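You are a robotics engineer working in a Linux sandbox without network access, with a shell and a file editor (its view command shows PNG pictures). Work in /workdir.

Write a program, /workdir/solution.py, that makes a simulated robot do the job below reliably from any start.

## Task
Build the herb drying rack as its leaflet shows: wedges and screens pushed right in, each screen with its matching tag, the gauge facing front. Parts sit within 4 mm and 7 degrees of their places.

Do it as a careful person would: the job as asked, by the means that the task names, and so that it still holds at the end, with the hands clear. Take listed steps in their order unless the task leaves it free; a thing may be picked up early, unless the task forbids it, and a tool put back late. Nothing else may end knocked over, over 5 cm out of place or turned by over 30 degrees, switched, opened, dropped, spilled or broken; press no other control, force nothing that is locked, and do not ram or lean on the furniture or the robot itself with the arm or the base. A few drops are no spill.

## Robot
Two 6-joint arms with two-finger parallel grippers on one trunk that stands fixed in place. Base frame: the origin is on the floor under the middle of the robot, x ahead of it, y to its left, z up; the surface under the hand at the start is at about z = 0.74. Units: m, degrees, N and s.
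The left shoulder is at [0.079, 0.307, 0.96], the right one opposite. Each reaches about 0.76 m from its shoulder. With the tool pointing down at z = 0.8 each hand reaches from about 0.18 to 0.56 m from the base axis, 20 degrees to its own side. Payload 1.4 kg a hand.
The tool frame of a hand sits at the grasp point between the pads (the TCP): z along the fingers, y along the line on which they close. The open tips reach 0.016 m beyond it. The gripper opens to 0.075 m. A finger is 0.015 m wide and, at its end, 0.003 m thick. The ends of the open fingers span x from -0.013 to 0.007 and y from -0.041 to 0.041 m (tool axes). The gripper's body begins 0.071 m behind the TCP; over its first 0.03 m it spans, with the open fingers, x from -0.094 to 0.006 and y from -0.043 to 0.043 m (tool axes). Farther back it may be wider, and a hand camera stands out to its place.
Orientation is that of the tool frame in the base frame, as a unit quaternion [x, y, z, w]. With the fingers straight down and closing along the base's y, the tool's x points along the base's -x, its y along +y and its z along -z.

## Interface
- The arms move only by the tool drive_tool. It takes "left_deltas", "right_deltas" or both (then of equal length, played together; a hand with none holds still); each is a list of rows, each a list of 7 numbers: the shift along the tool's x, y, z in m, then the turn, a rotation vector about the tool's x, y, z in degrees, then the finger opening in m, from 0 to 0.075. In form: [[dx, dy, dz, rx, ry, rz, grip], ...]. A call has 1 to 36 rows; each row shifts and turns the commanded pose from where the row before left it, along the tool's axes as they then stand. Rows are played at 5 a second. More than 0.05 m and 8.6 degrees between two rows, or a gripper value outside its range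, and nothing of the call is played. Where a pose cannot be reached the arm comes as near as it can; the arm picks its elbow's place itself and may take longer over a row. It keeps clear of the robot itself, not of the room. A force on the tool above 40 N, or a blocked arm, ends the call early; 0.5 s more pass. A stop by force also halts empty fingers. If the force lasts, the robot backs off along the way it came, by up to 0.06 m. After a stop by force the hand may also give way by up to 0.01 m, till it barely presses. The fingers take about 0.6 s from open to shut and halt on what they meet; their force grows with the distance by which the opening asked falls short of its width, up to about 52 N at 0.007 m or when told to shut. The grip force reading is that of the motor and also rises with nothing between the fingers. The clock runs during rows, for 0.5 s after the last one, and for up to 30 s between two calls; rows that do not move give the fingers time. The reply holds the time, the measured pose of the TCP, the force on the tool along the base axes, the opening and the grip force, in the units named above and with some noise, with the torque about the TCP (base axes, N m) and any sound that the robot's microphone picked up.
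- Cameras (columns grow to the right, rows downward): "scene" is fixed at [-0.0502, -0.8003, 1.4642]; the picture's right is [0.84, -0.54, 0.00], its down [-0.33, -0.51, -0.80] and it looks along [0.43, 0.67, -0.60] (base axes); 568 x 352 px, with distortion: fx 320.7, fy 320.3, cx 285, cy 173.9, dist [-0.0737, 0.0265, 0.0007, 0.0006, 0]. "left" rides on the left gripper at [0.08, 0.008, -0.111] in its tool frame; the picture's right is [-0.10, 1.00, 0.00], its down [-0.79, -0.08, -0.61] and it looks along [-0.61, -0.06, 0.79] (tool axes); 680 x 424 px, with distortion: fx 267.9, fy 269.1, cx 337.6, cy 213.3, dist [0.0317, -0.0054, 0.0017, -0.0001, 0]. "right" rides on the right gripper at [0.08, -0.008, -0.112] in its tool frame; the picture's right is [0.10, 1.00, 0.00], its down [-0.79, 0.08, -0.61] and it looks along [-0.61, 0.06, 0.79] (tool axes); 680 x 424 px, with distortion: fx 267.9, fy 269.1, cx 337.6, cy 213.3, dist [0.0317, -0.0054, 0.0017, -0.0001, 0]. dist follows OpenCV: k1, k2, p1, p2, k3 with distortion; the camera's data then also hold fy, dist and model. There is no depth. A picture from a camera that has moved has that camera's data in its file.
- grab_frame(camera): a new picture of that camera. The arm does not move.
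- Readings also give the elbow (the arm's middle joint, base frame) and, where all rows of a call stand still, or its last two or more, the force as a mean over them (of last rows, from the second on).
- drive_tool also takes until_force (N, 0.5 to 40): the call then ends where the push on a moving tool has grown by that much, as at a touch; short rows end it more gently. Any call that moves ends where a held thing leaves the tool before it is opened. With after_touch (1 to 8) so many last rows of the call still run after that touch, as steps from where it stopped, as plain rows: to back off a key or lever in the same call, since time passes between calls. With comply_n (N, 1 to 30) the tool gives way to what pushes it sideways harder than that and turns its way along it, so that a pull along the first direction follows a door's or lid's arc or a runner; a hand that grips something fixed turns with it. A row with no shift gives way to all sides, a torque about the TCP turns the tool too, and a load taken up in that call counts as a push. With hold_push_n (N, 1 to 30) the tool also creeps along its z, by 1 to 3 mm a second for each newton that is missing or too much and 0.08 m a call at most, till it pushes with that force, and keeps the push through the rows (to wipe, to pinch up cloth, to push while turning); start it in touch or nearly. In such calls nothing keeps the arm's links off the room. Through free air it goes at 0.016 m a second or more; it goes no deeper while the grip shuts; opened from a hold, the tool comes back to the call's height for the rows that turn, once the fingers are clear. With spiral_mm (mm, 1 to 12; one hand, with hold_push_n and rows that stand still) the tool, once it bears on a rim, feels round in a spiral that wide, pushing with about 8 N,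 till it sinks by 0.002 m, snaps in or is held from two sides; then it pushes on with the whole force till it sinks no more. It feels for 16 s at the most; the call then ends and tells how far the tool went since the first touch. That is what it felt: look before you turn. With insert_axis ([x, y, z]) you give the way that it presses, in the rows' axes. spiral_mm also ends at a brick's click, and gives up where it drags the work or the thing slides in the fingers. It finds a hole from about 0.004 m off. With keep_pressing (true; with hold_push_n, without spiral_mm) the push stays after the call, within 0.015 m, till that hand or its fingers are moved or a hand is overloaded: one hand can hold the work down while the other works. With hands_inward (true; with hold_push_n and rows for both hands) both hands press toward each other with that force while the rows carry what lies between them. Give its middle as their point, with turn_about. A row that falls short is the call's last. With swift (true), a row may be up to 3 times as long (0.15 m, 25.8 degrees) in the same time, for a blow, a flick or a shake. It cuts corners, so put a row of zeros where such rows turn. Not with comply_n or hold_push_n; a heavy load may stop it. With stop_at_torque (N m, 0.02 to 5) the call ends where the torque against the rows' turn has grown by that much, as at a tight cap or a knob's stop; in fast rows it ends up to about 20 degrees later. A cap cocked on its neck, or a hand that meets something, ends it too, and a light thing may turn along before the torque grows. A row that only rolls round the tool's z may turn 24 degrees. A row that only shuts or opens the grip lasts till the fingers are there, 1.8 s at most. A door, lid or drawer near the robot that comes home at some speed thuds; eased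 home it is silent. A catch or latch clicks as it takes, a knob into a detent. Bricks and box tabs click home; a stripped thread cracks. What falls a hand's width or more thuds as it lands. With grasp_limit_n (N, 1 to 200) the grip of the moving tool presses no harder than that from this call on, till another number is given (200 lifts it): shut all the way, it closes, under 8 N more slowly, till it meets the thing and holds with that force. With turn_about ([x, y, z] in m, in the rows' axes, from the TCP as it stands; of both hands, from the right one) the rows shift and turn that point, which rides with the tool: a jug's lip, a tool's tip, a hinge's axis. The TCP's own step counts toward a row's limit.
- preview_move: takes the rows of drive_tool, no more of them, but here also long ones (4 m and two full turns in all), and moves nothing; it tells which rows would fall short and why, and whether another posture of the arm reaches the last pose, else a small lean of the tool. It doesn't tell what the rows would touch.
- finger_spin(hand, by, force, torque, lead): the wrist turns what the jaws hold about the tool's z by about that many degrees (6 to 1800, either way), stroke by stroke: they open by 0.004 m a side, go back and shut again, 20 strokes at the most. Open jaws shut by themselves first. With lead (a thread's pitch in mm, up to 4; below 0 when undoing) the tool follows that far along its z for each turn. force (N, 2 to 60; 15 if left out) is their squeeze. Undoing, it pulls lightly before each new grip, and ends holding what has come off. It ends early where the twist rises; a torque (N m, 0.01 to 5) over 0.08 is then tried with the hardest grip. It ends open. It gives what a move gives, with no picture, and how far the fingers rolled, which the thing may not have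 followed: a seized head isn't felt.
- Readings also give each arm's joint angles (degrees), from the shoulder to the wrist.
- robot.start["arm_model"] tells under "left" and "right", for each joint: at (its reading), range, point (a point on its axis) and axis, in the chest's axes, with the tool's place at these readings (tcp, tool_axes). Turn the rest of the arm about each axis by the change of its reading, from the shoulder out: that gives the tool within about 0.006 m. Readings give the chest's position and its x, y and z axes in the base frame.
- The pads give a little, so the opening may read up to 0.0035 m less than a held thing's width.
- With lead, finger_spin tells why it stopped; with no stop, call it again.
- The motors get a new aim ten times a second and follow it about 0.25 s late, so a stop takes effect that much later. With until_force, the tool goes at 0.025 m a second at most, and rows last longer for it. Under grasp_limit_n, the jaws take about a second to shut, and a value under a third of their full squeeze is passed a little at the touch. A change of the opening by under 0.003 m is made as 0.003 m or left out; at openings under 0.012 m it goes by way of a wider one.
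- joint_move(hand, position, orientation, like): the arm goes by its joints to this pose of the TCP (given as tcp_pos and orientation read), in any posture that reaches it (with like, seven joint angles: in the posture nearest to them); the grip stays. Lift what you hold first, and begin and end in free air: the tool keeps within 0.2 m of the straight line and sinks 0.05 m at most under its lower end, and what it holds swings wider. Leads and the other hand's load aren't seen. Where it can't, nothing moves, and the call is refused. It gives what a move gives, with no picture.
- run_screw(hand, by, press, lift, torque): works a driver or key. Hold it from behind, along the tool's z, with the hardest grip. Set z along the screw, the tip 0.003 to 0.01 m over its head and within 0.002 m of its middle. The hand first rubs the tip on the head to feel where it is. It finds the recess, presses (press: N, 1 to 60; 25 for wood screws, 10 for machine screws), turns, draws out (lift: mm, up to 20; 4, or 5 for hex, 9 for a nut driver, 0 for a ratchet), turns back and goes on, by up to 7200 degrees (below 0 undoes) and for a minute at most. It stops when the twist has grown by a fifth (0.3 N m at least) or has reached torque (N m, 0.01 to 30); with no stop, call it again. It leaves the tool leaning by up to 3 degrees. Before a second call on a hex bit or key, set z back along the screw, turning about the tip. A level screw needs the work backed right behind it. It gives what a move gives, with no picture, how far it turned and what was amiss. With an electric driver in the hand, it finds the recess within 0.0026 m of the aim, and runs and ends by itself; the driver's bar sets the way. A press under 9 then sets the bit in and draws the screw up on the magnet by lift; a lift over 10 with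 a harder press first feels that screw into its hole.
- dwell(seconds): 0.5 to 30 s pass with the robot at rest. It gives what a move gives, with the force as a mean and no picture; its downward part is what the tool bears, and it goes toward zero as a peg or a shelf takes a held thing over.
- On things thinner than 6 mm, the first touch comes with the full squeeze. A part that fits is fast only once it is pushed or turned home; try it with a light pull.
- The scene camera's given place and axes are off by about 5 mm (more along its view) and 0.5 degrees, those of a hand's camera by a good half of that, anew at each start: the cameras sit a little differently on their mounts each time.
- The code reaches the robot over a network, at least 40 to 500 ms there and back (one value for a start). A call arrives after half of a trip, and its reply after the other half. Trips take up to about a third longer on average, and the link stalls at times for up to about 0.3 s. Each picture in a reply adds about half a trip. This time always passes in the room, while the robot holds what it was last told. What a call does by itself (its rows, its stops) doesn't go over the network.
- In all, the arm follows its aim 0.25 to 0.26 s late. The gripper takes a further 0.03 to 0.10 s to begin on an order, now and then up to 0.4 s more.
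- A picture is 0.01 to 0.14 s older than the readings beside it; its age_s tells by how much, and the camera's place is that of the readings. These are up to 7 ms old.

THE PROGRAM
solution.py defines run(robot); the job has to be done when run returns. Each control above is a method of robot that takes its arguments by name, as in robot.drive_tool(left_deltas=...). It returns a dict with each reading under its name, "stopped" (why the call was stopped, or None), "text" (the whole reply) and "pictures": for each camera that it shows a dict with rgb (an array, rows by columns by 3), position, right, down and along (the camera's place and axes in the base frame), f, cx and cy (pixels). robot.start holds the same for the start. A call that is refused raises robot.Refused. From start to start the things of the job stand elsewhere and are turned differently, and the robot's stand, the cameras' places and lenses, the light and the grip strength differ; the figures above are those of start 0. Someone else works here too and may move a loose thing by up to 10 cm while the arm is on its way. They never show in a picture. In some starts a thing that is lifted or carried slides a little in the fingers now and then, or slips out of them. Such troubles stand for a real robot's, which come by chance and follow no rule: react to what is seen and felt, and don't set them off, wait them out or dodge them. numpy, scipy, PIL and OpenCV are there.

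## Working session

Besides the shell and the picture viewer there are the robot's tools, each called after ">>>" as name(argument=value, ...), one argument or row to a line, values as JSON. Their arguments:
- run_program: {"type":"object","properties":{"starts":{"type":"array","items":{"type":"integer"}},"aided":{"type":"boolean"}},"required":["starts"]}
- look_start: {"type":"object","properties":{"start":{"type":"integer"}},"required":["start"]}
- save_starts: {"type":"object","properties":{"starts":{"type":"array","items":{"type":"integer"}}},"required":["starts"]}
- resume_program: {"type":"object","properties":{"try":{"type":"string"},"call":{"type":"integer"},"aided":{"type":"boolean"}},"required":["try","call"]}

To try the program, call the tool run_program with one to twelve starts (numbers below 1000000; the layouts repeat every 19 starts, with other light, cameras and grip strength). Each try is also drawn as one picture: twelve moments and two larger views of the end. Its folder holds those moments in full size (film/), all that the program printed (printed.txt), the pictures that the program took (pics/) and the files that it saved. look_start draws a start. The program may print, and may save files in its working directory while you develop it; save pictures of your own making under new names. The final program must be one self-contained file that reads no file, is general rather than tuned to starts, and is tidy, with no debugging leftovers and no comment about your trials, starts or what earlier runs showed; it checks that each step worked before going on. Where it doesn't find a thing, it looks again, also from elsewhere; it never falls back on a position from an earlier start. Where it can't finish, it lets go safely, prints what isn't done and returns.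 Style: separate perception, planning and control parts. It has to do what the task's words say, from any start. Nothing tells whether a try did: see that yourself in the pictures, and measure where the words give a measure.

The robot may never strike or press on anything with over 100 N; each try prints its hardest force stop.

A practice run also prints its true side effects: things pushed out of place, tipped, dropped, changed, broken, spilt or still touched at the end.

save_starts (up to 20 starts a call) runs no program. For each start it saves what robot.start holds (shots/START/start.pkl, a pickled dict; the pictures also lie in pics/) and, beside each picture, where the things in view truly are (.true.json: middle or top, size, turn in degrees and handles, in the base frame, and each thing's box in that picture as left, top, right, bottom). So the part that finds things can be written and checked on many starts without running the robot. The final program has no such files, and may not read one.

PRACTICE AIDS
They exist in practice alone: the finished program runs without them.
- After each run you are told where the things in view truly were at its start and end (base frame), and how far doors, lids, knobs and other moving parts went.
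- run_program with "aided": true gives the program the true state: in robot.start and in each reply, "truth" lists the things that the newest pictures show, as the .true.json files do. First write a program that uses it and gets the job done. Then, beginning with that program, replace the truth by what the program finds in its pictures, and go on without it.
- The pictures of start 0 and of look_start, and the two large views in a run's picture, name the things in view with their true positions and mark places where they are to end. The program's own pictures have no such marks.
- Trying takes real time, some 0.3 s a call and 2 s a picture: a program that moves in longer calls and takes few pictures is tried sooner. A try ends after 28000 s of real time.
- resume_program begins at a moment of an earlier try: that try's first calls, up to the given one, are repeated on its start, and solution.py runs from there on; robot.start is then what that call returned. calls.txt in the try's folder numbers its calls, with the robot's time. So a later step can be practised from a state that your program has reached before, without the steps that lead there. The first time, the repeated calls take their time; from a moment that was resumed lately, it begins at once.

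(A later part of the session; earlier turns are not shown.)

```bash
cd /workdir && cat src/42_picture.py src/44_world.py
```

```text
# ==================================================================================================
# Perception: edges and colours in a picture
# ==================================================================================================

GAMMA = 2.2
DARK_FLOOR = (25 / 255) ** GAMMA
EDGE_BINS = 12
COLOUR_WEIGHT = 0.7

# Each paint's hue in degrees and its saturation, each followed by its tolerance.
PAINTS = {
    "teal": (120, 65, 0.2, 0.17), "pine": (29, 9, 0.58, 0.2), "cherry": (22, 6, 0.62, 0.15),
    "walnut": (22, 6, 0.6, 0.15), "red": (7, 8, 0.72, 0.2), "brass": (36, 16, 0.85, 0.24),
    "dial": (40, 120, 0.1, 0.28), "nettle": (86, 22, 0.65, 0.28), "nettle bed": (78, 18, 0.7, 0.3),
    "calendula": (25, 8, 0.92, 0.19), "calendula bed": (25, 8, 0.95, 0.2), "lavender": (295, 35, 0.42, 0.22),
    "lavender bed": (295, 35, 0.42, 0.22), "chamomile": (44, 11, 0.8, 0.26), "chamomile bed": (42, 10, 0.72, 0.28),
}


class Lens:
    """A pinhole camera; pictures are straightened to fit it."""

    def __init__(self, data):
        self.height, self.width = data["rgb"].shape[:2]
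        self.focal, self.middle = data["f"], np.array([data["cx"], data["cy"]])
        actual, ideal = (np.array([[data["f"], 0, data["cx"]], [0, fy, data["cy"]], [0, 0, 1]])
                         for fy in (data.get("fy", data["f"]), data["f"]))
        self.maps = cv2.initUndistortRectifyMap(actual, np.array(data.get("dist", np.zeros(5)), float), None, ideal,
                                                (self.width, self.height), cv2.CV_32FC1)
        self.usable = cv2.erode(self.straighten(np.ones((self.height, self.width), np.float32)), np.ones((9, 9)),
                                borderValue=0) > 0.99

    def straighten(self, image):
        return cv2.remap(image, *self.maps, cv2.INTER_CUBIC)

    def pixels(self, points):
        """The pixels of points in the camera's axes."""
        return points[..., :2] / np.maximum(points[..., 2:], 1e-3) * self.focal + self.middle

    def cells(self, points):
        """The same as whole rows and columns; points out of view land on the unusable border."""
        pixels = np.rint(self.pixels(points))
        return (np.clip(pixels[..., 1], 0, self.height - 1).astype(int),
                np.clip(pixels[..., 0], 0, self.width - 1).astype(int))

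    def shows(self, points):
        return self.usable[self.cells(points)] & (points[..., 2] > 0.03)

    def rays(self, pixels):
        return np.concatenate([(pixels - self.middle) / self.focal, np.ones(pixels.shape[:-1] + (1,))], -1)


def colour_contrast(change):
    """One number for a relative change of the three colours, with weight on a change of hue."""
    grey = change.mean(-1, keepdims=True)
    return np.sqrt(grey[..., 0] ** 2 + 4 * ((change - grey) ** 2).sum(-1))


def edge_strength(contrast):
    return np.clip((contrast - 0.04) / 0.2, 0, 1)


def direction_bins(normal_u, normal_v):
    return np.rint(np.arctan2(normal_v, normal_u) * (EDGE_BINS / np.pi)).astype(int) % EDGE_BINS


def blurred(image, sigma):
    if sigma <= 4:
        return cv2.GaussianBlur(image, (0, 0), sigma)
    small = cv2.resize(image, None, fx=0.25, fy=0.25, interpolation=cv2.INTER_AREA)
    return cv2.resize(cv2.GaussianBlur(small, (0, 0), sigma / 4), image.shape[1::-1])


class Picture:
    """A hand camera's picture.  pose is where it was taken from, free marks what the arms don't hide."""

    def __init__(self, rgb, lens, arm, free):
        self.lens, self.arm, self.free = lens, arm, free
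        self.light = np.maximum(lens.straighten((rgb.astype(np.float32) / 255) ** GAMMA), 0)
        self.pose = arm.camera.pose
        self.fits = {}
        self._maps = {}

    def edge_offsets(self, pixels, normals, sigma):
        """How far across from each pixel the picture has an edge, and how sure that is (0 to 1)."""
        across = np.arange(-int(3 * sigma) - 2, int(3 * sigma) + 2.1, 0.5)
        along = np.linspace(-2, 2, 3)
        grid = (pixels[:, None, None] + across[:, None, None] * normals[:, None, None]
                + along[:, None] * (normals[:, ::-1] * (-1, 1))[:, None, None]).astype(np.float32)
        grid = grid.reshape(len(pixels), -1, 2)
        profile = cv2.remap(self.light, grid, None, cv2.INTER_LINEAR, borderMode=cv2.BORDER_REPLICATE)
        profile = profile.reshape(len(pixels), len(across), len(along), 3).mean(2)
        level = profile.mean((1, 2), keepdims=True) + DARK_FLOOR
        contrast = colour_contrast((profile[:, 4:] - profile[:, :-4]) / level / GAMMA)
        before, here, after = contrast[:, :-2], contrast[:, 1:-1], contrast[:, 2:]
        peak = (here >= before) & (here > after)
        places = across[3:-3] + peak * 0.25 * (before - after) / np.minimum(before - 2 * here + after, -1e-9)
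        weights = peak * edge_strength(here) * np.exp(-0.5 * (places / sigma) ** 2)
        total = weights.sum(1)
        return (weights * places).sum(1) / (total + 1e-9), total / (total + 0.15)

    @cached_property
    def _thin_edges(self):
        """Thinned edges, as one image for each direction."""
        logs = cv2.GaussianBlur(np.log(self.light + DARK_FLOOR) / GAMMA, (0, 0), 0.7)
        grey = logs.mean(2, keepdims=True)
        channels = np.concatenate([grey, 2 * (logs - grey)], 2)
        du, dv = (cv2.Sobel(channels, cv2.CV_32F, *order, scale=0.3) for order in ((1, 0), (0, 1)))
        uu, vv, uv = (du * du).sum(2), (dv * dv).sum(2), (du * dv).sum(2)
        contrast, angle = np.sqrt(np.hypot(uu - vv, 2 * uv)), 0.5 * np.arctan2(2 * uv, uu - vv)
        rows, columns = np.indices(angle.shape, np.float32)
        for sign in (1, -1):
            beside = cv2.remap(contrast, columns + sign * np.cos(angle), rows + sign * np.sin(angle), cv2.INTER_LINEAR)
            rows[contrast < beside] = -9
        strength = edge_strength(contrast) * (rows >= 0) * self.free
        return [(strength * np.exp(11 * (np.cos(2 * (angle - np.float32(np.pi * k / EDGE_BINS))) - 1)))
                .astype(np.float32) for k in range(EDGE_BINS)]

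    def edge_evidence(self, sigma):
        """For each direction and pixel, the log odds of an edge near it against the clutter around."""
        if sigma not in self._maps:
            floor = 0.03 / sigma
            self._maps[sigma] = np.array([np.log((floor + blurred(edges, sigma)) / (floor + blurred(edges, 8 + 3 * sigma)))
                                          for edges in self._thin_edges]) * self.free
        return self._maps[sigma]

    @cached_property
    def hsv(self):
        return cv2.cvtColor(cv2.GaussianBlur(self.light, (0, 0), 0.8) ** np.float32(1 / GAMMA), cv2.COLOR_RGB2HSV)

    def paint_evidence(self, paint, sigma):
        """For each pixel, from -1 to 1, whether it has a paint's colour; 0 where nothing can be said."""
        if (paint, sigma) not in self._maps:
            hue, hue_tolerance, saturation, saturation_tolerance = PAINTS[paint]
            off = (((self.hsv[..., 0] - hue + 180) % 360 - 180) / hue_tolerance) ** 4
            off += ((self.hsv[..., 1] - saturation) / saturation_tolerance) ** 4
            telling = np.clip((self.hsv[..., 2] - 0.03) / 0.07, 0, 1) * self.free
            evidence = (2 / (1 + off) - 1) * telling
            evidence[(evidence < 0) & (self.hsv[..., 2] > 0.97)] *= 0.2
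            self._maps[paint, sigma] = blurred(evidence.astype(np.float32), sigma) * self.free
        return self._maps[paint, sigma]


def edge_geometry(lens, camera, edges):
    """For edge samples in the board's frame: pixels, normals in the picture, how each sample moves
    along its normal with a twist of its body, and pixels per metre across and along the edge."""
    local = edges.moved(invert(camera))
    depth = np.maximum(local.points[:, 2:], 1e-3)
    slopes = local.points[:, :2] / depth
    tangents = (local.ways[:, :2] - slopes * local.ways[:, 2:]) * lens.focal / depth
    normals = unit(tangents)[:, ::-1] * (-1, 1)
    pushes = np.column_stack([normals, -(normals * slopes).sum(1)]) * lens.focal / depth @ camera[:3, :3].T
    return (lens.pixels(local.points), normals, np.hstack([pushes, np.cross(edges.points, pushes)]),
            length(pushes), length(tangents))


def edge_weights(trust, lines, across_scale, along_pixels):
    """Weights of edge samples, such that a whole line counts no more than its model is worth."""
    weights = trust * np.minimum(along_pixels / 3, 1) / 0.5 ** 2
    line_variance = 0.25 ** 2 + (0.2 * MM * across_scale) ** 2
    return weights / (1 + 0.5 * line_variance * np.bincount(lines, weights)[lines])


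def match_scores(shape, poses, pictures, sigma):
    """How well a shape, at each of many poses, explains the edges and colours of pictures."""
    (edges, edges_seen), (faces, faces_seen) = shape.sketch
    scores = np.zeros(len(poses))
    for picture in pictures:
        placed = (invert(picture.pose) @ poses).astype(np.float32)
        views = np.argmax((invert(placed)[:, :3, 3] - shape.centre) @ VIEW_DIRECTIONS.T, 1)
        points = transform(placed, edges.points.astype(np.float32))
        ways = edges.ways.astype(np.float32) @ np.swapaxes(placed[:, :3, :3], 1, 2)
        normal_u = points[..., 1] * ways[..., 2] - points[..., 2] * ways[..., 1]
        normal_v = points[..., 2] * ways[..., 0] - points[..., 0] * ways[..., 2]
        bins = direction_bins(normal_u, normal_v)
        scores += (picture.edge_evidence(sigma)[(bins, *picture.lens.cells(points))] * edges_seen[views]).mean(1)
        for paint in np.unique(faces.labels):
            painted = faces.labels == paint
            cells = picture.lens.cells(transform(placed, faces.points[painted].astype(np.float32)))
            evidence = picture.paint_evidence(paint, sigma)[cells] * faces_seen[views][:, painted]
            scores += COLOUR_WEIGHT * evidence.sum(1) / len(faces)
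    return scores


def climb_peaks(score, samples, widths, sigmas, rng, peaks, size=14, children=60):
    """Finds separate peaks of a score, starting from rows of parameters.  Each peak gets a small
    population that evolves while the pictures are blurred less and less; weak peaks drop out.
    widths are the parameters' rough peak widths.  Returns the best rows and their scores."""
    scores = np.concatenate([score(chunk, sigmas[0]) for chunk in np.array_split(samples, 1 + len(samples) // 2000)])
    seeds = []
    while len(seeds) < peaks and np.isfinite(scores).any():
        seeds.append(samples[scores.argmax()])
        scores[length((samples - seeds[-1]) / widths) < 1.5] = -np.inf
    groups = np.array(seeds)[:, None] + 0.6 * widths * rng.normal(size=(len(seeds), children, len(widths)))
    groups[:, 0] = seeds
    for number, sigma in enumerate(sigmas):
        scores = score(groups.reshape(-1, len(widths)), sigma).reshape(groups.shape[:2])
        kept = np.argsort(-scores.max(1))[:max(3, int(peaks * 0.85 ** number))]
        best = np.take_along_axis(groups[kept], np.argsort(-scores[kept], 1)[:, :size, None], 1)
        picks = best[np.arange(len(best))[:, None], rng.integers(size, size=(3, len(best), children))]
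        trials = (picks[0] + best[:, :1]) / 2 + rng.uniform(0.3, 1.1, picks.shape[1:3] + (1,)) * (picks[1] - picks[2])
        groups = np.concatenate([best, trials], 1)
    return best[:, 0], scores[kept].max(1)


# ==================================================================================================
# Perception: fitting the estimate to pictures
# ==================================================================================================

USUAL_BOARD = shift_mm(445, -40, 752)
BOARD_SPREAD = spread((60, 90, 1), (0.02, 0.02, 5))
SEARCH_ABOVE = 2.5          # pixels of doubt from which edges are no longer matched without a search
GOOD_FIT = 0.35


def read_tool(reply, side):
    return make_pose(reply[side + "_tcp_pos"], Rotation.from_quat(reply[side + "_orientation"]).as_matrix())


def read_joints(reply, side):
    return solve_joints(invert(ARM_ROOTS[side]) @ read_tool(reply, side))


def hand_hulls(opening):
    """The faces of convex solids that cover a hand's fingers and body."""
    fingers = [(hull + opening / 2 * Y) * (1, side, 1) for hull in FINGER_HULLS for side in (1, -1)]
    return [np.unique(ConvexHull(points).equations.round(6), axis=0) - (0, 0, 0, 0.7 * MM)
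            for points in [box_corners(HAND_BODY), *fingers]]


@dataclass
class Fit:
    """How a body's expected look agrees with a picture; extent is its visible edges in pixels."""
    edges: float
    colour: float
    extent: float

    @property
    def score(self):
        return self.edges + 0.4 * self.colour


class Sight:
    """Everything that can hide something from an arm's camera, as it stands at one moment."""

    def __init__(self, world, arm):
        self.lens, self.mount = world.lenses[arm], arm.camera.value
        self.bodies = [(body.shape, invert(body.pose)) for body in world.bodies if body.known]
        other = world.other_arm(arm)
        self.own_hulls, self.other_hulls = hand_hulls(arm.opening), hand_hulls(other.opening)
        self.other_tool = other.pose
        behind_hand = (SPHERE_LINKS != 6) | (SPHERE_RADII != HAND_BODY_SPHERE)
        self.spheres = sphere_centres(other.links_at(other.joints))[behind_hand], SPHERE_RADII[behind_hand]

    def behind_arms(self, camera, points):
        hidden = spheres_hide(camera[:3, 3], points, *self.spheres)
        for tool, hulls in ((camera @ invert(self.mount), self.own_hulls), (self.other_tool, self.other_hulls)):
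            eye, local = place_of(invert(tool), camera[:3, 3]), transform(invert(tool), points)
            for planes in hulls:
                hidden |= hull_hides(eye, local, planes)
        return hidden

    def sees(self, camera, points):
        seen = self.lens.shows(transform(invert(camera), points))
        seen[seen] = ~self.behind_arms(camera, points[seen])
        for shape, back in self.bodies:
            eye, indices = place_of(back, camera[:3, 3]), np.flatnonzero(seen)
            local = transform(back, points[indices])
            near = boxes_hide(eye, local, shape.bounds)
            seen[indices[near]] = ~boxes_hide(eye, local[near], shape.boxes)
        return seen

    def visible(self, camera, body, samples):
        return samples[self.sees(camera, transform(body.pose, samples.lifted()))]

    def free_pixels(self, camera):
        lens = self.lens
        grid = np.stack(np.meshgrid(np.arange(1.5, lens.width, 4), np.arange(1.5, lens.height, 4)), -1)
        hidden = self.behind_arms(camera, transform(camera, lens.rays(grid).reshape(-1, 3))).reshape(grid.shape[:2])
        hidden = cv2.resize(hidden.astype(np.uint8), (lens.width, lens.height), interpolation=cv2.INTER_NEAREST)
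        return lens.usable & (hidden == 0)


class World:
    """What is believed about the robot and the things, and how pictures improve that."""

    def __init__(self, start):
        self.estimate = Estimate()
        self.rng = np.random.default_rng(0)
        self.robot = self.estimate.add(Frame(None, invert(USUAL_BOARD)), np.zeros(6))
        self.estimate.loosen(self.robot, BOARD_SPREAD, np.eye(4))
        self.arms, self.lenses = [Arm(side, self.robot) for side in SIDES], {}
        for arm in self.arms:
            data = start["pictures"][arm.side]
            axes = Rotation.from_matrix(np.column_stack([data["right"], data["down"], data["along"]])).as_matrix()
            arm.camera.value = invert(read_tool(start, arm.side)) @ make_pose(data["position"], axes)
            arm.joints = read_joints(start, arm.side)
            self.estimate.add(arm.parent, ROOT_ERROR_SPREAD)
            self.estimate.add(arm, JOINT_ERROR_SPREAD)
            self.estimate.add(arm.camera, CAMERA_ERROR_SPREAD)
            self.lenses[arm] = Lens(data)
        self.board = Body("work board", board_shape())
        self.bodies = [self.board]
        self.base = self.add(Body("rack base", base_shape(), None, BASE_PLACE), spread((0.7, 0.7, 0.1), (0, 0, 0.2)))

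    def add(self, body, spreads):
        self.bodies.append(body)
        return self.estimate.add(body, spreads)

    def other_arm(self, arm):
        return next(other for other in self.arms if other is not arm)

    def load_of(self, arm):
        return next((body for body in self.bodies if body.parent is arm), None)

    def picture(self, arm, rgb):
        return Picture(rgb, self.lenses[arm], arm, Sight(self, arm).free_pixels(arm.camera.pose))

    def fit_of(self, picture, body):
        sight, camera = Sight(self, picture.arm), picture.pose
        edges = sight.visible(camera, body, body.shape.edges).moved(body.pose)
        faces = sight.visible(camera, body, body.shape.sketch[1][0]).moved(body.pose)
        if len(edges) < 8:
            return Fit(0.0, 0.0, 0.0)
        _, normals, _, _, along = edge_geometry(picture.lens, camera, edges)
        bins = direction_bins(normals[:, 0], normals[:, 1])
        evidence = picture.edge_evidence(1)[(bins, *picture.lens.cells(transform(invert(camera), edges.points)))]
        cells = picture.lens.cells(transform(invert(camera), faces.points))
        colour = sum(picture.paint_evidence(paint, 1)[cells] @ (faces.labels == paint) for paint in np.unique(faces.labels))
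        return Fit(evidence @ along / along.sum(), colour / max(len(faces), 5), along.sum() * body.shape.spacing)

    def _doubt(self, arm, edges, covariance):
        """By how many pixels edges may lie from where they are expected, at one standard deviation."""
        rows = edge_geometry(self.lenses[arm], arm.camera.pose, edges)[2]
        return float(np.sqrt(np.percentile(((rows @ covariance) * rows).sum(1), 80)))

    def _search(self, picture, frame, bodies, covariance, doubt):
        """The twist, about the board's origin, that best lays a rigid group of bodies on a picture."""
        picture.pose, axes = picture.arm.camera.pose, make_pose(bodies[0].centre)
        mapping = adjoint(invert(axes))
        root = np.linalg.cholesky(mapping @ covariance @ mapping.T + 1e-12 * np.eye(6))
        placed = [(body.shape, invert(axes) @ body.pose) for body in bodies]
        gain = 400 if frame is self.board else 60 / bodies[0].shape.radius

        def score(rows, sigma):
            changes = axes @ twist_pose(rows @ root.T)
            fit = sum(match_scores(shape, changes @ pose, [picture], sigma) * shape.radius for shape, pose in placed)
            return gain * fit - 0.5 * (rows ** 2).sum(1)

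        sigmas = [sigma for sigma in (16, 8, 4, 2) if sigma < max(doubt, 5) for _ in range(4)]
        samples = self.rng.normal(size=(30 * len(sigmas) ** 2, 6))
        best = climb_peaks(score, samples, np.full(6, 0.8), sigmas + [2, 2], self.rng, 2 * len(sigmas) - 4)[0][0]
        return axes @ twist_pose(root @ best) @ invert(axes)

    def _rough_fit(self, picture, frame, bodies, values, correction, forced):
        """Searches for a frame if its place in the picture is in doubt; returns the new correction."""
        arm, estimate = picture.arm, self.estimate
        sight = Sight(self, arm)
        edges = [sight.visible(arm.camera.pose, body, body.shape.sketch[0][0]).moved(body.pose) for body in bodies]
        bodies, edges = [b for b, e in zip(bodies, edges) if len(e) > 15 or b is self.board], Samples.joined(edges)
        if not bodies or len(edges) < 15:
            return correction
        unknowns = slice(0, estimate.size) if frame is self.board else frame.slot
        prior = estimate.covariance[unknowns, unknowns]
        jacobian = estimate.relative_jacobian(frame, arm.camera)[:, unknowns]
        covariance = jacobian @ prior @ jacobian.T
        doubt = self._doubt(arm, edges, covariance)
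        if doubt < SEARCH_ABOVE and not forced:
            return correction
        change = self._search(picture, frame, bodies, covariance * (4 if forced else 1), doubt)
        wanted, correction = invert(arm.camera.pose) @ change @ frame.pose, correction.copy()
        for _ in range(4):
            jacobian = estimate.relative_jacobian(frame, arm.camera, frame.pose)[:, unknowns]
            missing = pose_twist(invert(frame.pose) @ arm.camera.pose @ wanted) + jacobian @ correction[unknowns]
            correction[unknowns] = prior @ jacobian.T @ np.linalg.solve(jacobian @ prior @ jacobian.T + 1e-10 * np.eye(6), missing)
            estimate.apply(values, correction)
        return correction

    def _fit_edges(self, picture, bodies, forced):
        """Moves all unknowns to where the bodies' edges lie on the picture's; returns their covariance."""
        arm, estimate = picture.arm, self.estimate
        values, correction = estimate.values(), np.zeros(estimate.size)
        still = [body for body in bodies if not isinstance(body.parent, Arm)]
        correction = self._rough_fit(picture, self.board, still, values, correction, forced)
        for body in bodies[1:]:
            correction = self._rough_fit(picture, body, [body], values, correction, False)
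        for step, sigma in enumerate((2.5, 2, 1.6, 1.3, 1, 1, 0.8, 0.8)):
            if step % 4 == 0:
                sight = Sight(self, arm)
                seen = [(body, sight.visible(arm.camera.pose, body, body.shape.edges)) for body in bodies]
            information, pull = np.zeros((estimate.size, estimate.size)), np.zeros(estimate.size)
            for body, edges in seen:
                if len(edges) < 8:
                    continue
                pixels, normals, rows, across, along = edge_geometry(picture.lens, arm.camera.pose, edges.moved(body.pose))
                offsets, trust = picture.edge_offsets(pixels, normals, sigma)
                weights = edge_weights(trust, edges.labels, across, along * body.shape.spacing) / max(1, sigma) ** 2
                jacobian = estimate.relative_jacobian(body, arm.camera)
                information += jacobian.T @ ((rows.T * weights) @ rows) @ jacobian
                pull += jacobian.T @ (rows.T @ (weights * offsets))
            covariance = estimate.narrowed(information)
            correction = covariance @ (pull + information @ correction)
            estimate.apply(values, correction)
        picture.pose = arm.camera.pose
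        return covariance

    def fuse(self, picture):
        """Improves the estimate with a picture.  Bodies that aren't where they were thought to be are
        left out.  Sets picture.fits, and returns whether the picture could be matched at all."""
        values, bodies = self.estimate.values(), [body for body in self.bodies if body.known]
        forced = False
        for _ in range(4):
            covariance = self._fit_edges(picture, bodies, forced)
            fits = {body: self.fit_of(picture, body) for body in bodies}
            picture.fits.update(fits)
            extent = sum(fit.extent for fit in fits.values())
            matched = sum(fit.edges * fit.extent for fit in fits.values()) > 0.5 * extent
            astray = [body for body in bodies[1:] if fits[body].extent and fits[body].score < GOOD_FIT]
            if matched and not astray:
                self.estimate.covariance = covariance
                return True
            self.estimate.apply(values, np.zeros(self.estimate.size))
            if matched or (forced and astray):
                bodies = [body for body in bodies if body not in astray]
            forced = not matched
        picture.pose = picture.arm.camera.pose
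        return False
```

```bash
cd /workdir && cat src/46_find.py src/50_space.py build.py dev/vis.py dev/explib.py dev/t2.py
```

```text
# ==================================================================================================
# Perception: finding parts that lie about
# ==================================================================================================

TABLE_LEVEL = -BOARD_THICKNESS * MM
WORK_AREA = np.array([[-260, -600], [260, 520]]) * MM
LYING_FLAT = spread((2, 2, 0.15), (0.2, 0.2, 3))
LYING_ASKEW = spread(2, 4)


class Ground:
    """The heights of all that a loose part could lie on."""
    CELL = 2 * MM

    def __init__(self, world, part):
        self.origin = WORK_AREA[0] - 0.15
        self.heights = np.full(((WORK_AREA[1] + 0.15 - self.origin) / self.CELL).astype(int), TABLE_LEVEL, np.float32)
        solids = [transform(body.pose, box_corners(box)) for body in world.bodies for box in body.shape.boxes
                  if body.known and body is not part and not isinstance(body.parent, Arm)]
        for corners in sorted(solids, key=lambda corners: corners[:, 2].max()):
            if corners[:, 2].min() < 30 * MM:
                outline = np.rint((corners[:, :2] - self.origin) / self.CELL).astype(np.int32)[:, ::-1]
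                cv2.fillConvexPoly(self.heights, cv2.convexHull(outline), float(corners[:, 2].max()))

    def under(self, points):
        cells = np.clip(np.rint((points[..., :2] - self.origin) / self.CELL).astype(int), 0, np.array(self.heights.shape) - 1)
        return self.heights[cells[..., 0], cells[..., 1]]

    def dropped(self, shape, poses):
        """The poses, raised or lowered till the shape touches."""
        points = transform(poses, shape.probes)
        return shifted(poses, (self.under(points) - points[..., 2]).max(-1)[..., None] * Z)


def colour_map(shape, pictures, ground):
    """Places on the ground, with how much the pictures show a shape's paints there."""
    grid = np.stack(np.meshgrid(*(np.arange(low, high, 5 * MM) for low, high in WORK_AREA.T)), -1).reshape(-1, 2)
    faces = shape.sketch[1][0]
    totals, counts = np.zeros(len(grid)), np.zeros(len(grid))
    for picture, height in itertools.product(pictures, (0.6, 1.0)):
        levels = [pose[2, :3] @ shape.mass_centre + pose[2, 3] for pose, _ in shape.rests]
        points = np.column_stack([grid, ground.under(grid) + min(levels) + (height - 0.6) * max(levels)])
        cells = picture.lens.cells(transform(invert(picture.pose), points))
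        totals += np.max([picture.paint_evidence(paint, 2)[cells] for paint in np.unique(faces.labels)], 0)
        counts += picture.free[cells]
    return grid, totals / (counts + 1)


def lying_places(world, part, pictures, near=None, reach=0.15):
    """Poses in which a part might lie, best first, each with its score and the spread to give it.
    The search covers the whole work area, or the reach around a point."""
    shape, ground, rng = part.shape, Ground(world, part), world.rng
    rests = np.array([pose for pose, _ in shape.rests])
    grid, colours = colour_map(shape, pictures, ground)
    odds = np.exp((5 if shape.radius < 0.05 else 2) * colours) * np.where(ground.under(grid) > 1 * MM, 0.05, 1)
    if near is not None:
        odds *= length(grid - near[:2]) < reach
    count = 4000 if near is not None and reach < 0.05 else 14000
    steadiness = np.array([steady for _, steady in shape.rests]) + 8 * DEG + 60 * DEG * (rests[:, 2, 2] > 0.99)
    samples = np.column_stack([grid[rng.choice(len(grid), count, p=odds / odds.sum())] + rng.normal(0, 3 * MM, (count, 2)),
                               rng.normal(0, 14 * DEG, (count, 2)) * (rng.random((count, 1)) < 0.25),
                               rng.uniform(-np.pi, np.pi, count),
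                               rng.choice(len(rests), count, p=steadiness / steadiness.sum())])

    def poses_of(rows, lean=1):
        upright = turn(Z, rows[:, 4]) @ rests[np.rint(rows[:, 5]).astype(int)]
        places = make_pose(np.pad(rows[:, :2], ((0, 0), (0, 1))), rotation_of(lean * np.pad(rows[:, 2:4], ((0, 0), (0, 1)))))
        return ground.dropped(shape, places @ upright)

    def score(rows, sigma):
        poses = poses_of(rows)
        height, flat_height = (place_of(p, shape.mass_centre)[:, 2] for p in (poses, poses_of(rows, 0)))
        perched = transform(poses, shape.corners)[..., 2].min(1) > 2 * MM
        views = sum(picture.free[picture.lens.cells(transform(invert(picture.pose), place_of(poses, shape.centre)))]
                    for picture in pictures)
        return (match_scores(shape, poses, pictures, sigma) / (np.maximum(views, 1) + 0.7)
                - 0.15 * perched - 0.02 * np.maximum(height - flat_height, 0) / MM - 0.05 * length(rows[:, 2:4]))

    large = shape.radius > 0.05
    widths = np.array([15 * MM, 15 * MM, 2 * DEG, 2 * DEG, 12 * DEG, 1e-6] if large else
                      [7 * MM, 7 * MM, 6 * DEG, 6 * DEG, 25 * DEG, 1e-6])
    sigmas = [8, 8, 8, 4, 4, 4, 2, 2, 2, 2] if large else [4, 4, 2, 2, 2, 2, 1, 1, 1, 1]
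    rows, scores = climb_peaks(score, samples, widths, sigmas, rng, 24)
    result = []
    for pose, flat, value in zip(poses_of(rows), poses_of(rows, 0), scores):
        around = transform(flat, 1.1 * (shape.probes - shape.centre) + shape.centre)
        level = np.ptp(ground.under(around)) < 1 * MM and gap_between(pose, flat)[1] < 10 * DEG
        result.append((flat, value, LYING_FLAT) if level else (pose, value, LYING_ASKEW))
    return result


# ==================================================================================================
# Planning: clearances and paths
# ==================================================================================================

AMPLE = 40 * MM             # clearances are not told apart beyond this
TRAVEL_CLEARANCE = 15 * MM
TRAVEL_ROOM = 2 * DEG
SELF_CLEARANCE = 15 * MM
STEEPEST_TRAY = 20 * DEG

# The surroundings, with a margin for how they vary: in the board's frame the table, the wall on the
# left and the other things on the right, then the leaning leaflet; in the robot's frame its stand.
TABLE = np.array([block((-260, 900), 3000, (-200, -BOARD_THICKNESS))[0], block(3000, (570, 900), 3000)[0],
                  block((-200, 300), (-900, -590), (-50, 22))[0]])
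LEAFLET = shift_mm(200, -45, -BOARD_THICKNESS) @ turn(Y, 33 * DEG), np.array([block((0, 200), 600, (0, 340))[0]])
STAND = np.array([block((-100, 175), 860, (775, 848))[0], block((-200, 40), 140, (0, 2000))[0]])

FINGER_SLACK = np.clip(-FINGER_POINTS[:, 2] * 0.03, 0, None)
MOVING_SPHERES = SPHERE_LINKS >= 2
ROOT_SPHERES = np.flatnonzero(SPHERE_LINKS <= 1)
HAND_SPHERES = np.flatnonzero(SPHERE_LINKS == 6)


def hand_spheres(opening):
    """Centres and radii, in the tool's axes, that cover a hand."""
    spheres = ARM_SPHERES[6]
    return (np.vstack([both_fingers(FINGER_POINTS, opening), spheres[:, :3]]),
            np.concatenate([FINGER_SLACK, FINGER_SLACK, spheres[:, 3]]))


def coarse_spheres(arm, joints, opening, load=None):
    """A few spheres that cover an arm, its fingers and what they hold, for each row of joints."""
    links = arm.links_at(joints)
    fingers = both_fingers(np.array([[0, 2, 6], [-8, 5, -14], [-5, 10, -40], [-35, 10, -40], [-70, 12, -58]]) * MM, opening)
    radii = np.tile(np.array([13, 20, 22, 24, 28]) * MM, 2)
    if load is not None:
        fingers = np.vstack([fingers, transform(load.value, load.shape.probes[::4])])
        radii = np.pad(radii, (0, len(fingers) - len(radii)), constant_values=3 * MM)
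    centres = np.concatenate([sphere_centres(links), transform(links[..., 6, :, :], fingers)], -2)
    return centres, np.broadcast_to(np.concatenate([SPHERE_RADII, radii]), centres.shape[:-1])


class Solids:
    """Boxes at their poses, and the clearance of groups of spheres from them."""

    def __init__(self, placed):
        self.items = []
        for pose, boxes in placed:
            corners = transform(pose, box_corners(boxes))
            self.items.append((invert(pose), boxes, corners.min(0), corners.max(0)))

    def clearance(self, centres, radii):
        """centres is groups x spheres x 3; the result has one number for each group."""
        result = np.full(len(centres), AMPLE)
        lows, highs = centres - radii[:, None], centres + radii[:, None]
        group_lows, group_highs = lows.min(1), highs.max(1)
        for back, boxes, low, high in self.items:
            groups = np.flatnonzero(((group_lows < high + result[:, None]) & (group_highs > low - result[:, None])).all(1))
            reach = result[groups, None]
            near = lows[groups, :, 2] < high[2] + reach
            for axis in (0, 1):
                near &= (lows[groups, :, axis] < high[axis] + reach) & (highs[groups, :, axis] > low[axis] - reach)
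            rows, spheres = np.nonzero(near)
            distances = box_distance(transform(back, centres[groups[rows], spheres]), boxes).min(1) - radii[spheres]
            np.minimum.at(result, groups[rows], distances)
        return result


def sphere_gaps(centres, radii, others, other_radii):
    """The least gap between each group of spheres and other spheres, which may be fixed."""
    squares = ((centres ** 2).sum(-1)[..., None] + (others ** 2).sum(-1)[..., None, :]
               - 2 * centres @ np.swapaxes(others, -1, -2))
    return (np.sqrt(np.maximum(squares, 0)) - radii[..., None] - other_radii).min((-1, -2))


class Space:
    """The room that an arm has.  `moved` maps bodies to other poses than their own, or to None to
    leave them out; `other_joints` are postures of the other arm to keep clear of, if not its own."""

    def __init__(self, world, arm, moved=None, other_joints=None):
        self.arm, self.robot = arm, world.robot.pose
        poses = {body: body.pose for body in world.bodies if body.known and not isinstance(body.parent, Arm)}
        poses.update(moved or {})
        placed = [(pose, body.shape.boxes) for body, pose in poses.items() if pose is not None]
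        self.solids = Solids([(np.eye(4), TABLE), *placed, LEAFLET, (self.robot, STAND)])
        other = world.other_arm(arm)
        other_joints = other.joints[None] if other_joints is None else np.reshape(other_joints, (-1, 6))
        centres, radii = coarse_spheres(other, other_joints, other.opening, world.load_of(other))
        self.others = centres.reshape(-1, 3), radii.ravel()

    def clearance(self, joints, opening, load=None):
        """For each row of joints, the least gap of the arm, and of a load given as points in the
        tool's axes, to anything else."""
        links = self.arm.links_at(joints)
        points, radii = hand_spheres(opening)
        if load is not None:
            points, radii = np.vstack([points, load]), np.pad(radii, (0, len(load)))
        arm_centres = sphere_centres(links)
        between = MOVING_SPHERES & (SPHERE_LINKS < 6)
        centres = np.concatenate([transform(links[:, 6], points), arm_centres[:, between]], 1)
        radii = np.concatenate([radii, SPHERE_RADII[between]])
        gaps = [self.solids.clearance(centres, radii)]
        bulk = np.flatnonzero((radii > 5 * MM) | (np.arange(len(radii)) % 9 == 0))
        gaps.append(sphere_gaps(arm_centres[:, HAND_SPHERES], SPHERE_RADII[HAND_SPHERES],
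                                arm_centres[:, ROOT_SPHERES], SPHERE_RADII[ROOT_SPHERES]))
        if len(self.others[0]):
            gaps.append(sphere_gaps(centres[:, bulk], radii[bulk], *self.others) - SELF_CLEARANCE)
            gaps.append(sphere_gaps(arm_centres, SPHERE_RADII, *self.others) - SELF_CLEARANCE)
        return np.min(gaps, 0)


def shortest_checked_path(weights, start, goal, checked_weight, most_checks):
    """The cheapest way through a graph whose weights are only hopeful until they have been checked."""
    weights, checked = weights.copy(), set()
    while len(checked) < most_checks:
        costs, previous = dijkstra(weights, indices=start, return_predecessors=True)
        if not np.isfinite(costs[goal]):
            break
        path = [goal]
        while path[-1] != start:
            path.append(previous[path[-1]])
        path.reverse()
        unchecked = [edge for edge in zip(path, path[1:]) if edge not in checked]
        if not unchecked:
            return path
        for edge in unchecked:
            checked.add(edge)
            weights[edge] = checked_weight(*edge)
            if np.isinf(weights[edge]):
                break
    return None


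JOINT_LEVERS = np.array([0.5, 0.5, 0.45, 0.28, 0.2, 0.12])


def joint_line(start, end, spacing):
    count = 1 + int(length((end - start) * JOINT_LEVERS) / spacing)
    return np.linspace(start, end, count + 1)


def plan_path(world, arm, goal, opening, space=None):
    """Closely spaced joint rows from where an arm is to a goal, with the clearance at each, or None."""
    space, start, part, rng = space or Space(world, arm), arm.joints, world.load_of(arm), world.rng
    load = None if part is None else transform(part.value, part.shape.probes)
    ends = np.array([start, goal])
    end_gaps, end_rooms = space.clearance(ends, opening, load), joint_room(ends)

    def allowed(joints):
        away = length((joints[:, None] - ends) * JOINT_LEVERS)
        needed = np.minimum((end_gaps - 0.7 * MM - 0.1 * np.minimum(away, 0.01) + 0.15 * np.maximum(away - 0.02, 0)).min(1),
                            TRAVEL_CLEARANCE)
        good = joint_room(joints) >= min(TRAVEL_ROOM, end_rooms.min() - 0.01 * DEG)
        if part is not None and part.kind.level:
            uprights = (arm.links_at(np.vstack([joints, ends]))[:, 6] @ part.value)[:, 2, 2]
            good &= uprights[:-2] >= min(np.cos(STEEPEST_TRAY), uprights[-2:].min() - 0.02)
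        if good.any():
            good[good] = space.clearance(joints[good], opening, load) >= needed[good]
        return good

    def weight(i, j):
        line = joint_line(nodes[i], nodes[j], 6 * MM)
        return weights[i, j] if allowed(line[2::6]).all() and allowed(line).all() else np.inf

    tools = arm.links_at(ends)[:, 6]
    for count in (0, 60, 200, 500):
        fractions = np.clip(rng.uniform(-0.4, 1.4, count), 0, 1)
        scale = rng.choice([0.03, 0.07, 0.15], (count, 1))
        vias = shifted(blend(*tools, fractions), scale * (rng.normal(0, 0.6, (count, 3)) + (-0.3, 0, 0.7)))
        vias[:, :3, :3] = turn(Z, rng.normal(0, 2 * scale[:, 0]))[:, :3, :3] @ vias[:, :3, :3]
        loose = start + fractions[:, None] * (goal - start) + 0.6 * scale * rng.normal(size=(count, 6)) / JOINT_LEVERS
        vias = np.vstack([arm.joints_for(vias), loose[::2]])
        nodes = np.vstack([ends, vias[allowed(vias)]])
        weights = length((nodes[:, None] - nodes) * JOINT_LEVERS) ** 1.15 + 0.02
        path = shortest_checked_path(weights, 0, 1, weight, 2 + count)
        if path is not None:
            rows = np.vstack([start, *(joint_line(nodes[i], nodes[j], 3 * MM)[1:] for i, j in zip(path, path[1:]))])
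            return rows, space.clearance(rows, opening, load)
    return None


"""python3 build.py [dev files...] : concatenates src (and dev add-ons) into solution.py"""
import sys,glob
def build(extra=(),out='/workdir/solution.py'):
    s=''.join(open(f).read() for f in sorted(glob.glob('/workdir/src/*.py'))).rstrip()+'\n'
    for f in extra: s+='\n\n'+(open(f).read() if f.endswith('.py') else f+'\n')
    open(out,'w').write(s)
if __name__=='__main__':
    build(sys.argv[1:]); build((),'/workdir/dev/sol.py')
import numpy as np, cv2
def overlay(S,world,pic,sc=2.0,crop=None,flip=True,gam=0.75,bodies=None,text=None):
    im=(255*np.clip(pic.light,0,1)**(gam/2.2)).astype(np.uint8)[:,:,::-1]
    im=cv2.resize(im,None,fx=sc,fy=sc,interpolation=cv2.INTER_CUBIC)
    sight=S.Sight(world,pic.arm)
    for fr in [b for b in (bodies or world.bodies) if b.known]:
        e=sight.visible(pic.pose,fr,fr.shape.edges)
        uv=pic.lens.pixels(S.transform(S.invert(pic.pose)@fr.pose,e.points))
        for p in (uv+.5)*sc-.5: cv2.circle(im,(int(round(p[0]*8)),int(round(p[1]*8))),6,(255,255,0),-1,cv2.LINE_AA,3)
    c,_=cv2.findContours(cv2.resize(pic.free.astype(np.uint8),None,fx=sc,fy=sc,interpolation=0),cv2.RETR_LIST,cv2.CHAIN_APPROX_NONE); cv2.drawContours(im,c,-1,(255,0,255),1)
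    if crop: im=im[int(crop[1]*sc):int(crop[3]*sc),int(crop[0]*sc):int(crop[2]*sc)]
    im=np.ascontiguousarray(im[::-1,::-1]) if flip else im
    if text: cv2.putText(im,text,(5,18),0,0.6,(0,255,255),2)
    return im
def sheet(ims,cols,out):
    ims=list(ims)
    while len(ims)%cols: ims.append(ims[0]*0)
    cv2.imwrite(out,np.vstack([np.hstack(ims[i:i+cols]) for i in range(0,len(ims),cols)]))
import numpy as np, cv2, pickle, json
from scipy.spatial.transform import Rotation as Rot
def T_of(R,p):
    T=np.eye(4); T[:3,:3]=R; T[:3,3]=p; return T
def pose(rep,h):
    return T_of(Rot.from_quat(rep[h+'_orientation']).as_matrix(),rep[h+'_tcp_pos'])
def tool(p,yaw=0,pitch=0,roll=0):
    """pitch 0: down, 90: fingers ahead"""
    D=np.diag([-1.,1,-1])
    R=Rot.from_euler('z',yaw,degrees=True).as_matrix()@Rot.from_euler('y',-pitch,degrees=True).as_matrix()@D@Rot.from_euler('z',roll,degrees=True).as_matrix()
    return T_of(R,p)
class Ex:
    def __init__(s,robot):
        s.r=robot; s.last=robot.start; s.cmd={h:pose(robot.start,h) for h in('left','right')}
        s.grip={h:0.075 for h in s.cmd}; s.log=[]; s.n=0
    def rec(s,kind,rep,**k):
        d={a:b for a,b in rep.items() if a!='pictures'}
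        d['pics']={c:{a:b for a,b in p.items()} for c,p in rep.get('pictures',{}).items()} if kind=='grab' else list(rep.get('pictures',{}))
        d['kind']=kind; d['cmd']={h:s.cmd[h].copy() for h in s.cmd}; d.update(k); s.log.append(d)
        if 'left_tcp_pos' in rep or 'right_tcp_pos' in rep: s.last={**s.last,**rep}
    def rows(s,h,T,step=0.03,ang=6,grip=None):
        A=s.cmd[h]; g=s.grip[h] if grip is None else grip
        rv=Rot.from_matrix(A[:3,:3].T@T[:3,:3]).as_rotvec(); d=T[:3,3]-A[:3,3]
        n=max(1,int(np.ceil(max(np.linalg.norm(d)/step,np.degrees(np.linalg.norm(rv))/ang))))
        out=[]; R=A[:3,:3]
        for i in range(n):
            out.append([float(x) for x in list(R.T@d/n)+list(np.degrees(rv/n))+[g]])
            R=R@Rot.from_rotvec(rv/n).as_matrix()
        return out
    def go(s,h,T,step=0.03,ang=6,grip=None,still=1,**k):
        rows=s.rows(h,T,step,ang,grip); g=rows[0][6]; rows+=[[0,0,0,0,0,0,g]]*still
        for i in range(0,len(rows),36):
            rep=s.r.drive_tool(**{h+'_deltas':rows[i:i+36]},**k)
        s.cmd[h]=T.copy(); s.grip[h]=g; s.rec('move',rep,hand=h)
        M=pose(rep,h)
        print(h,'go',np.round(T[:3,3],3),'err mm',np.round((M[:3,3]-T[:3,3])*1e3,1),'deg',np.round(Rot.from_matrix(M[:3,:3]@T[:3,:3].T).as_rotvec(degrees=True),1),'F',rep[h+'_force'],'q',rep[h+'_joint angles'],rep['stopped'])
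        return rep
    def grab(s,c,name=None):
        rep=s.r.grab_frame(camera=c); s.rec('grab',rep,name=name,state={a:b for a,b in s.last.items() if a not in('pictures','text','truth')}); return rep
    def save(s):
        pickle.dump(s.log,open('log.pkl','wb'))
import sol as S; from sol import *
import pickle,time,vis,sys
from r1 import BO
np.set_printoptions(precision=1,suppress=True,linewidth=200)
for st in range(int(sys.argv[1]),int(sys.argv[2])):
  for seed in (1,2):
    d=pickle.load(open(f'../shots/{st}/start.pkl','rb')); w=World(d); t=time.time(); o=''; w.rng=np.random.default_rng(seed)
    for a in w.arms:
        p=w.picture(a,d['pictures'][a.side]['rgb']); ok=w.fuse(p); o+=f' {ok} '+' '.join('%.2f/%.2f'%(f.edges,f.colour) for f in p.fits.values())
    B=invert(w.robot.pose); print(st,(B[:2,3]-BO[st][:2])/MM,round(pose_twist(B)[5]/DEG-BO[st][2],1),o,round(time.time()-t,1))
```

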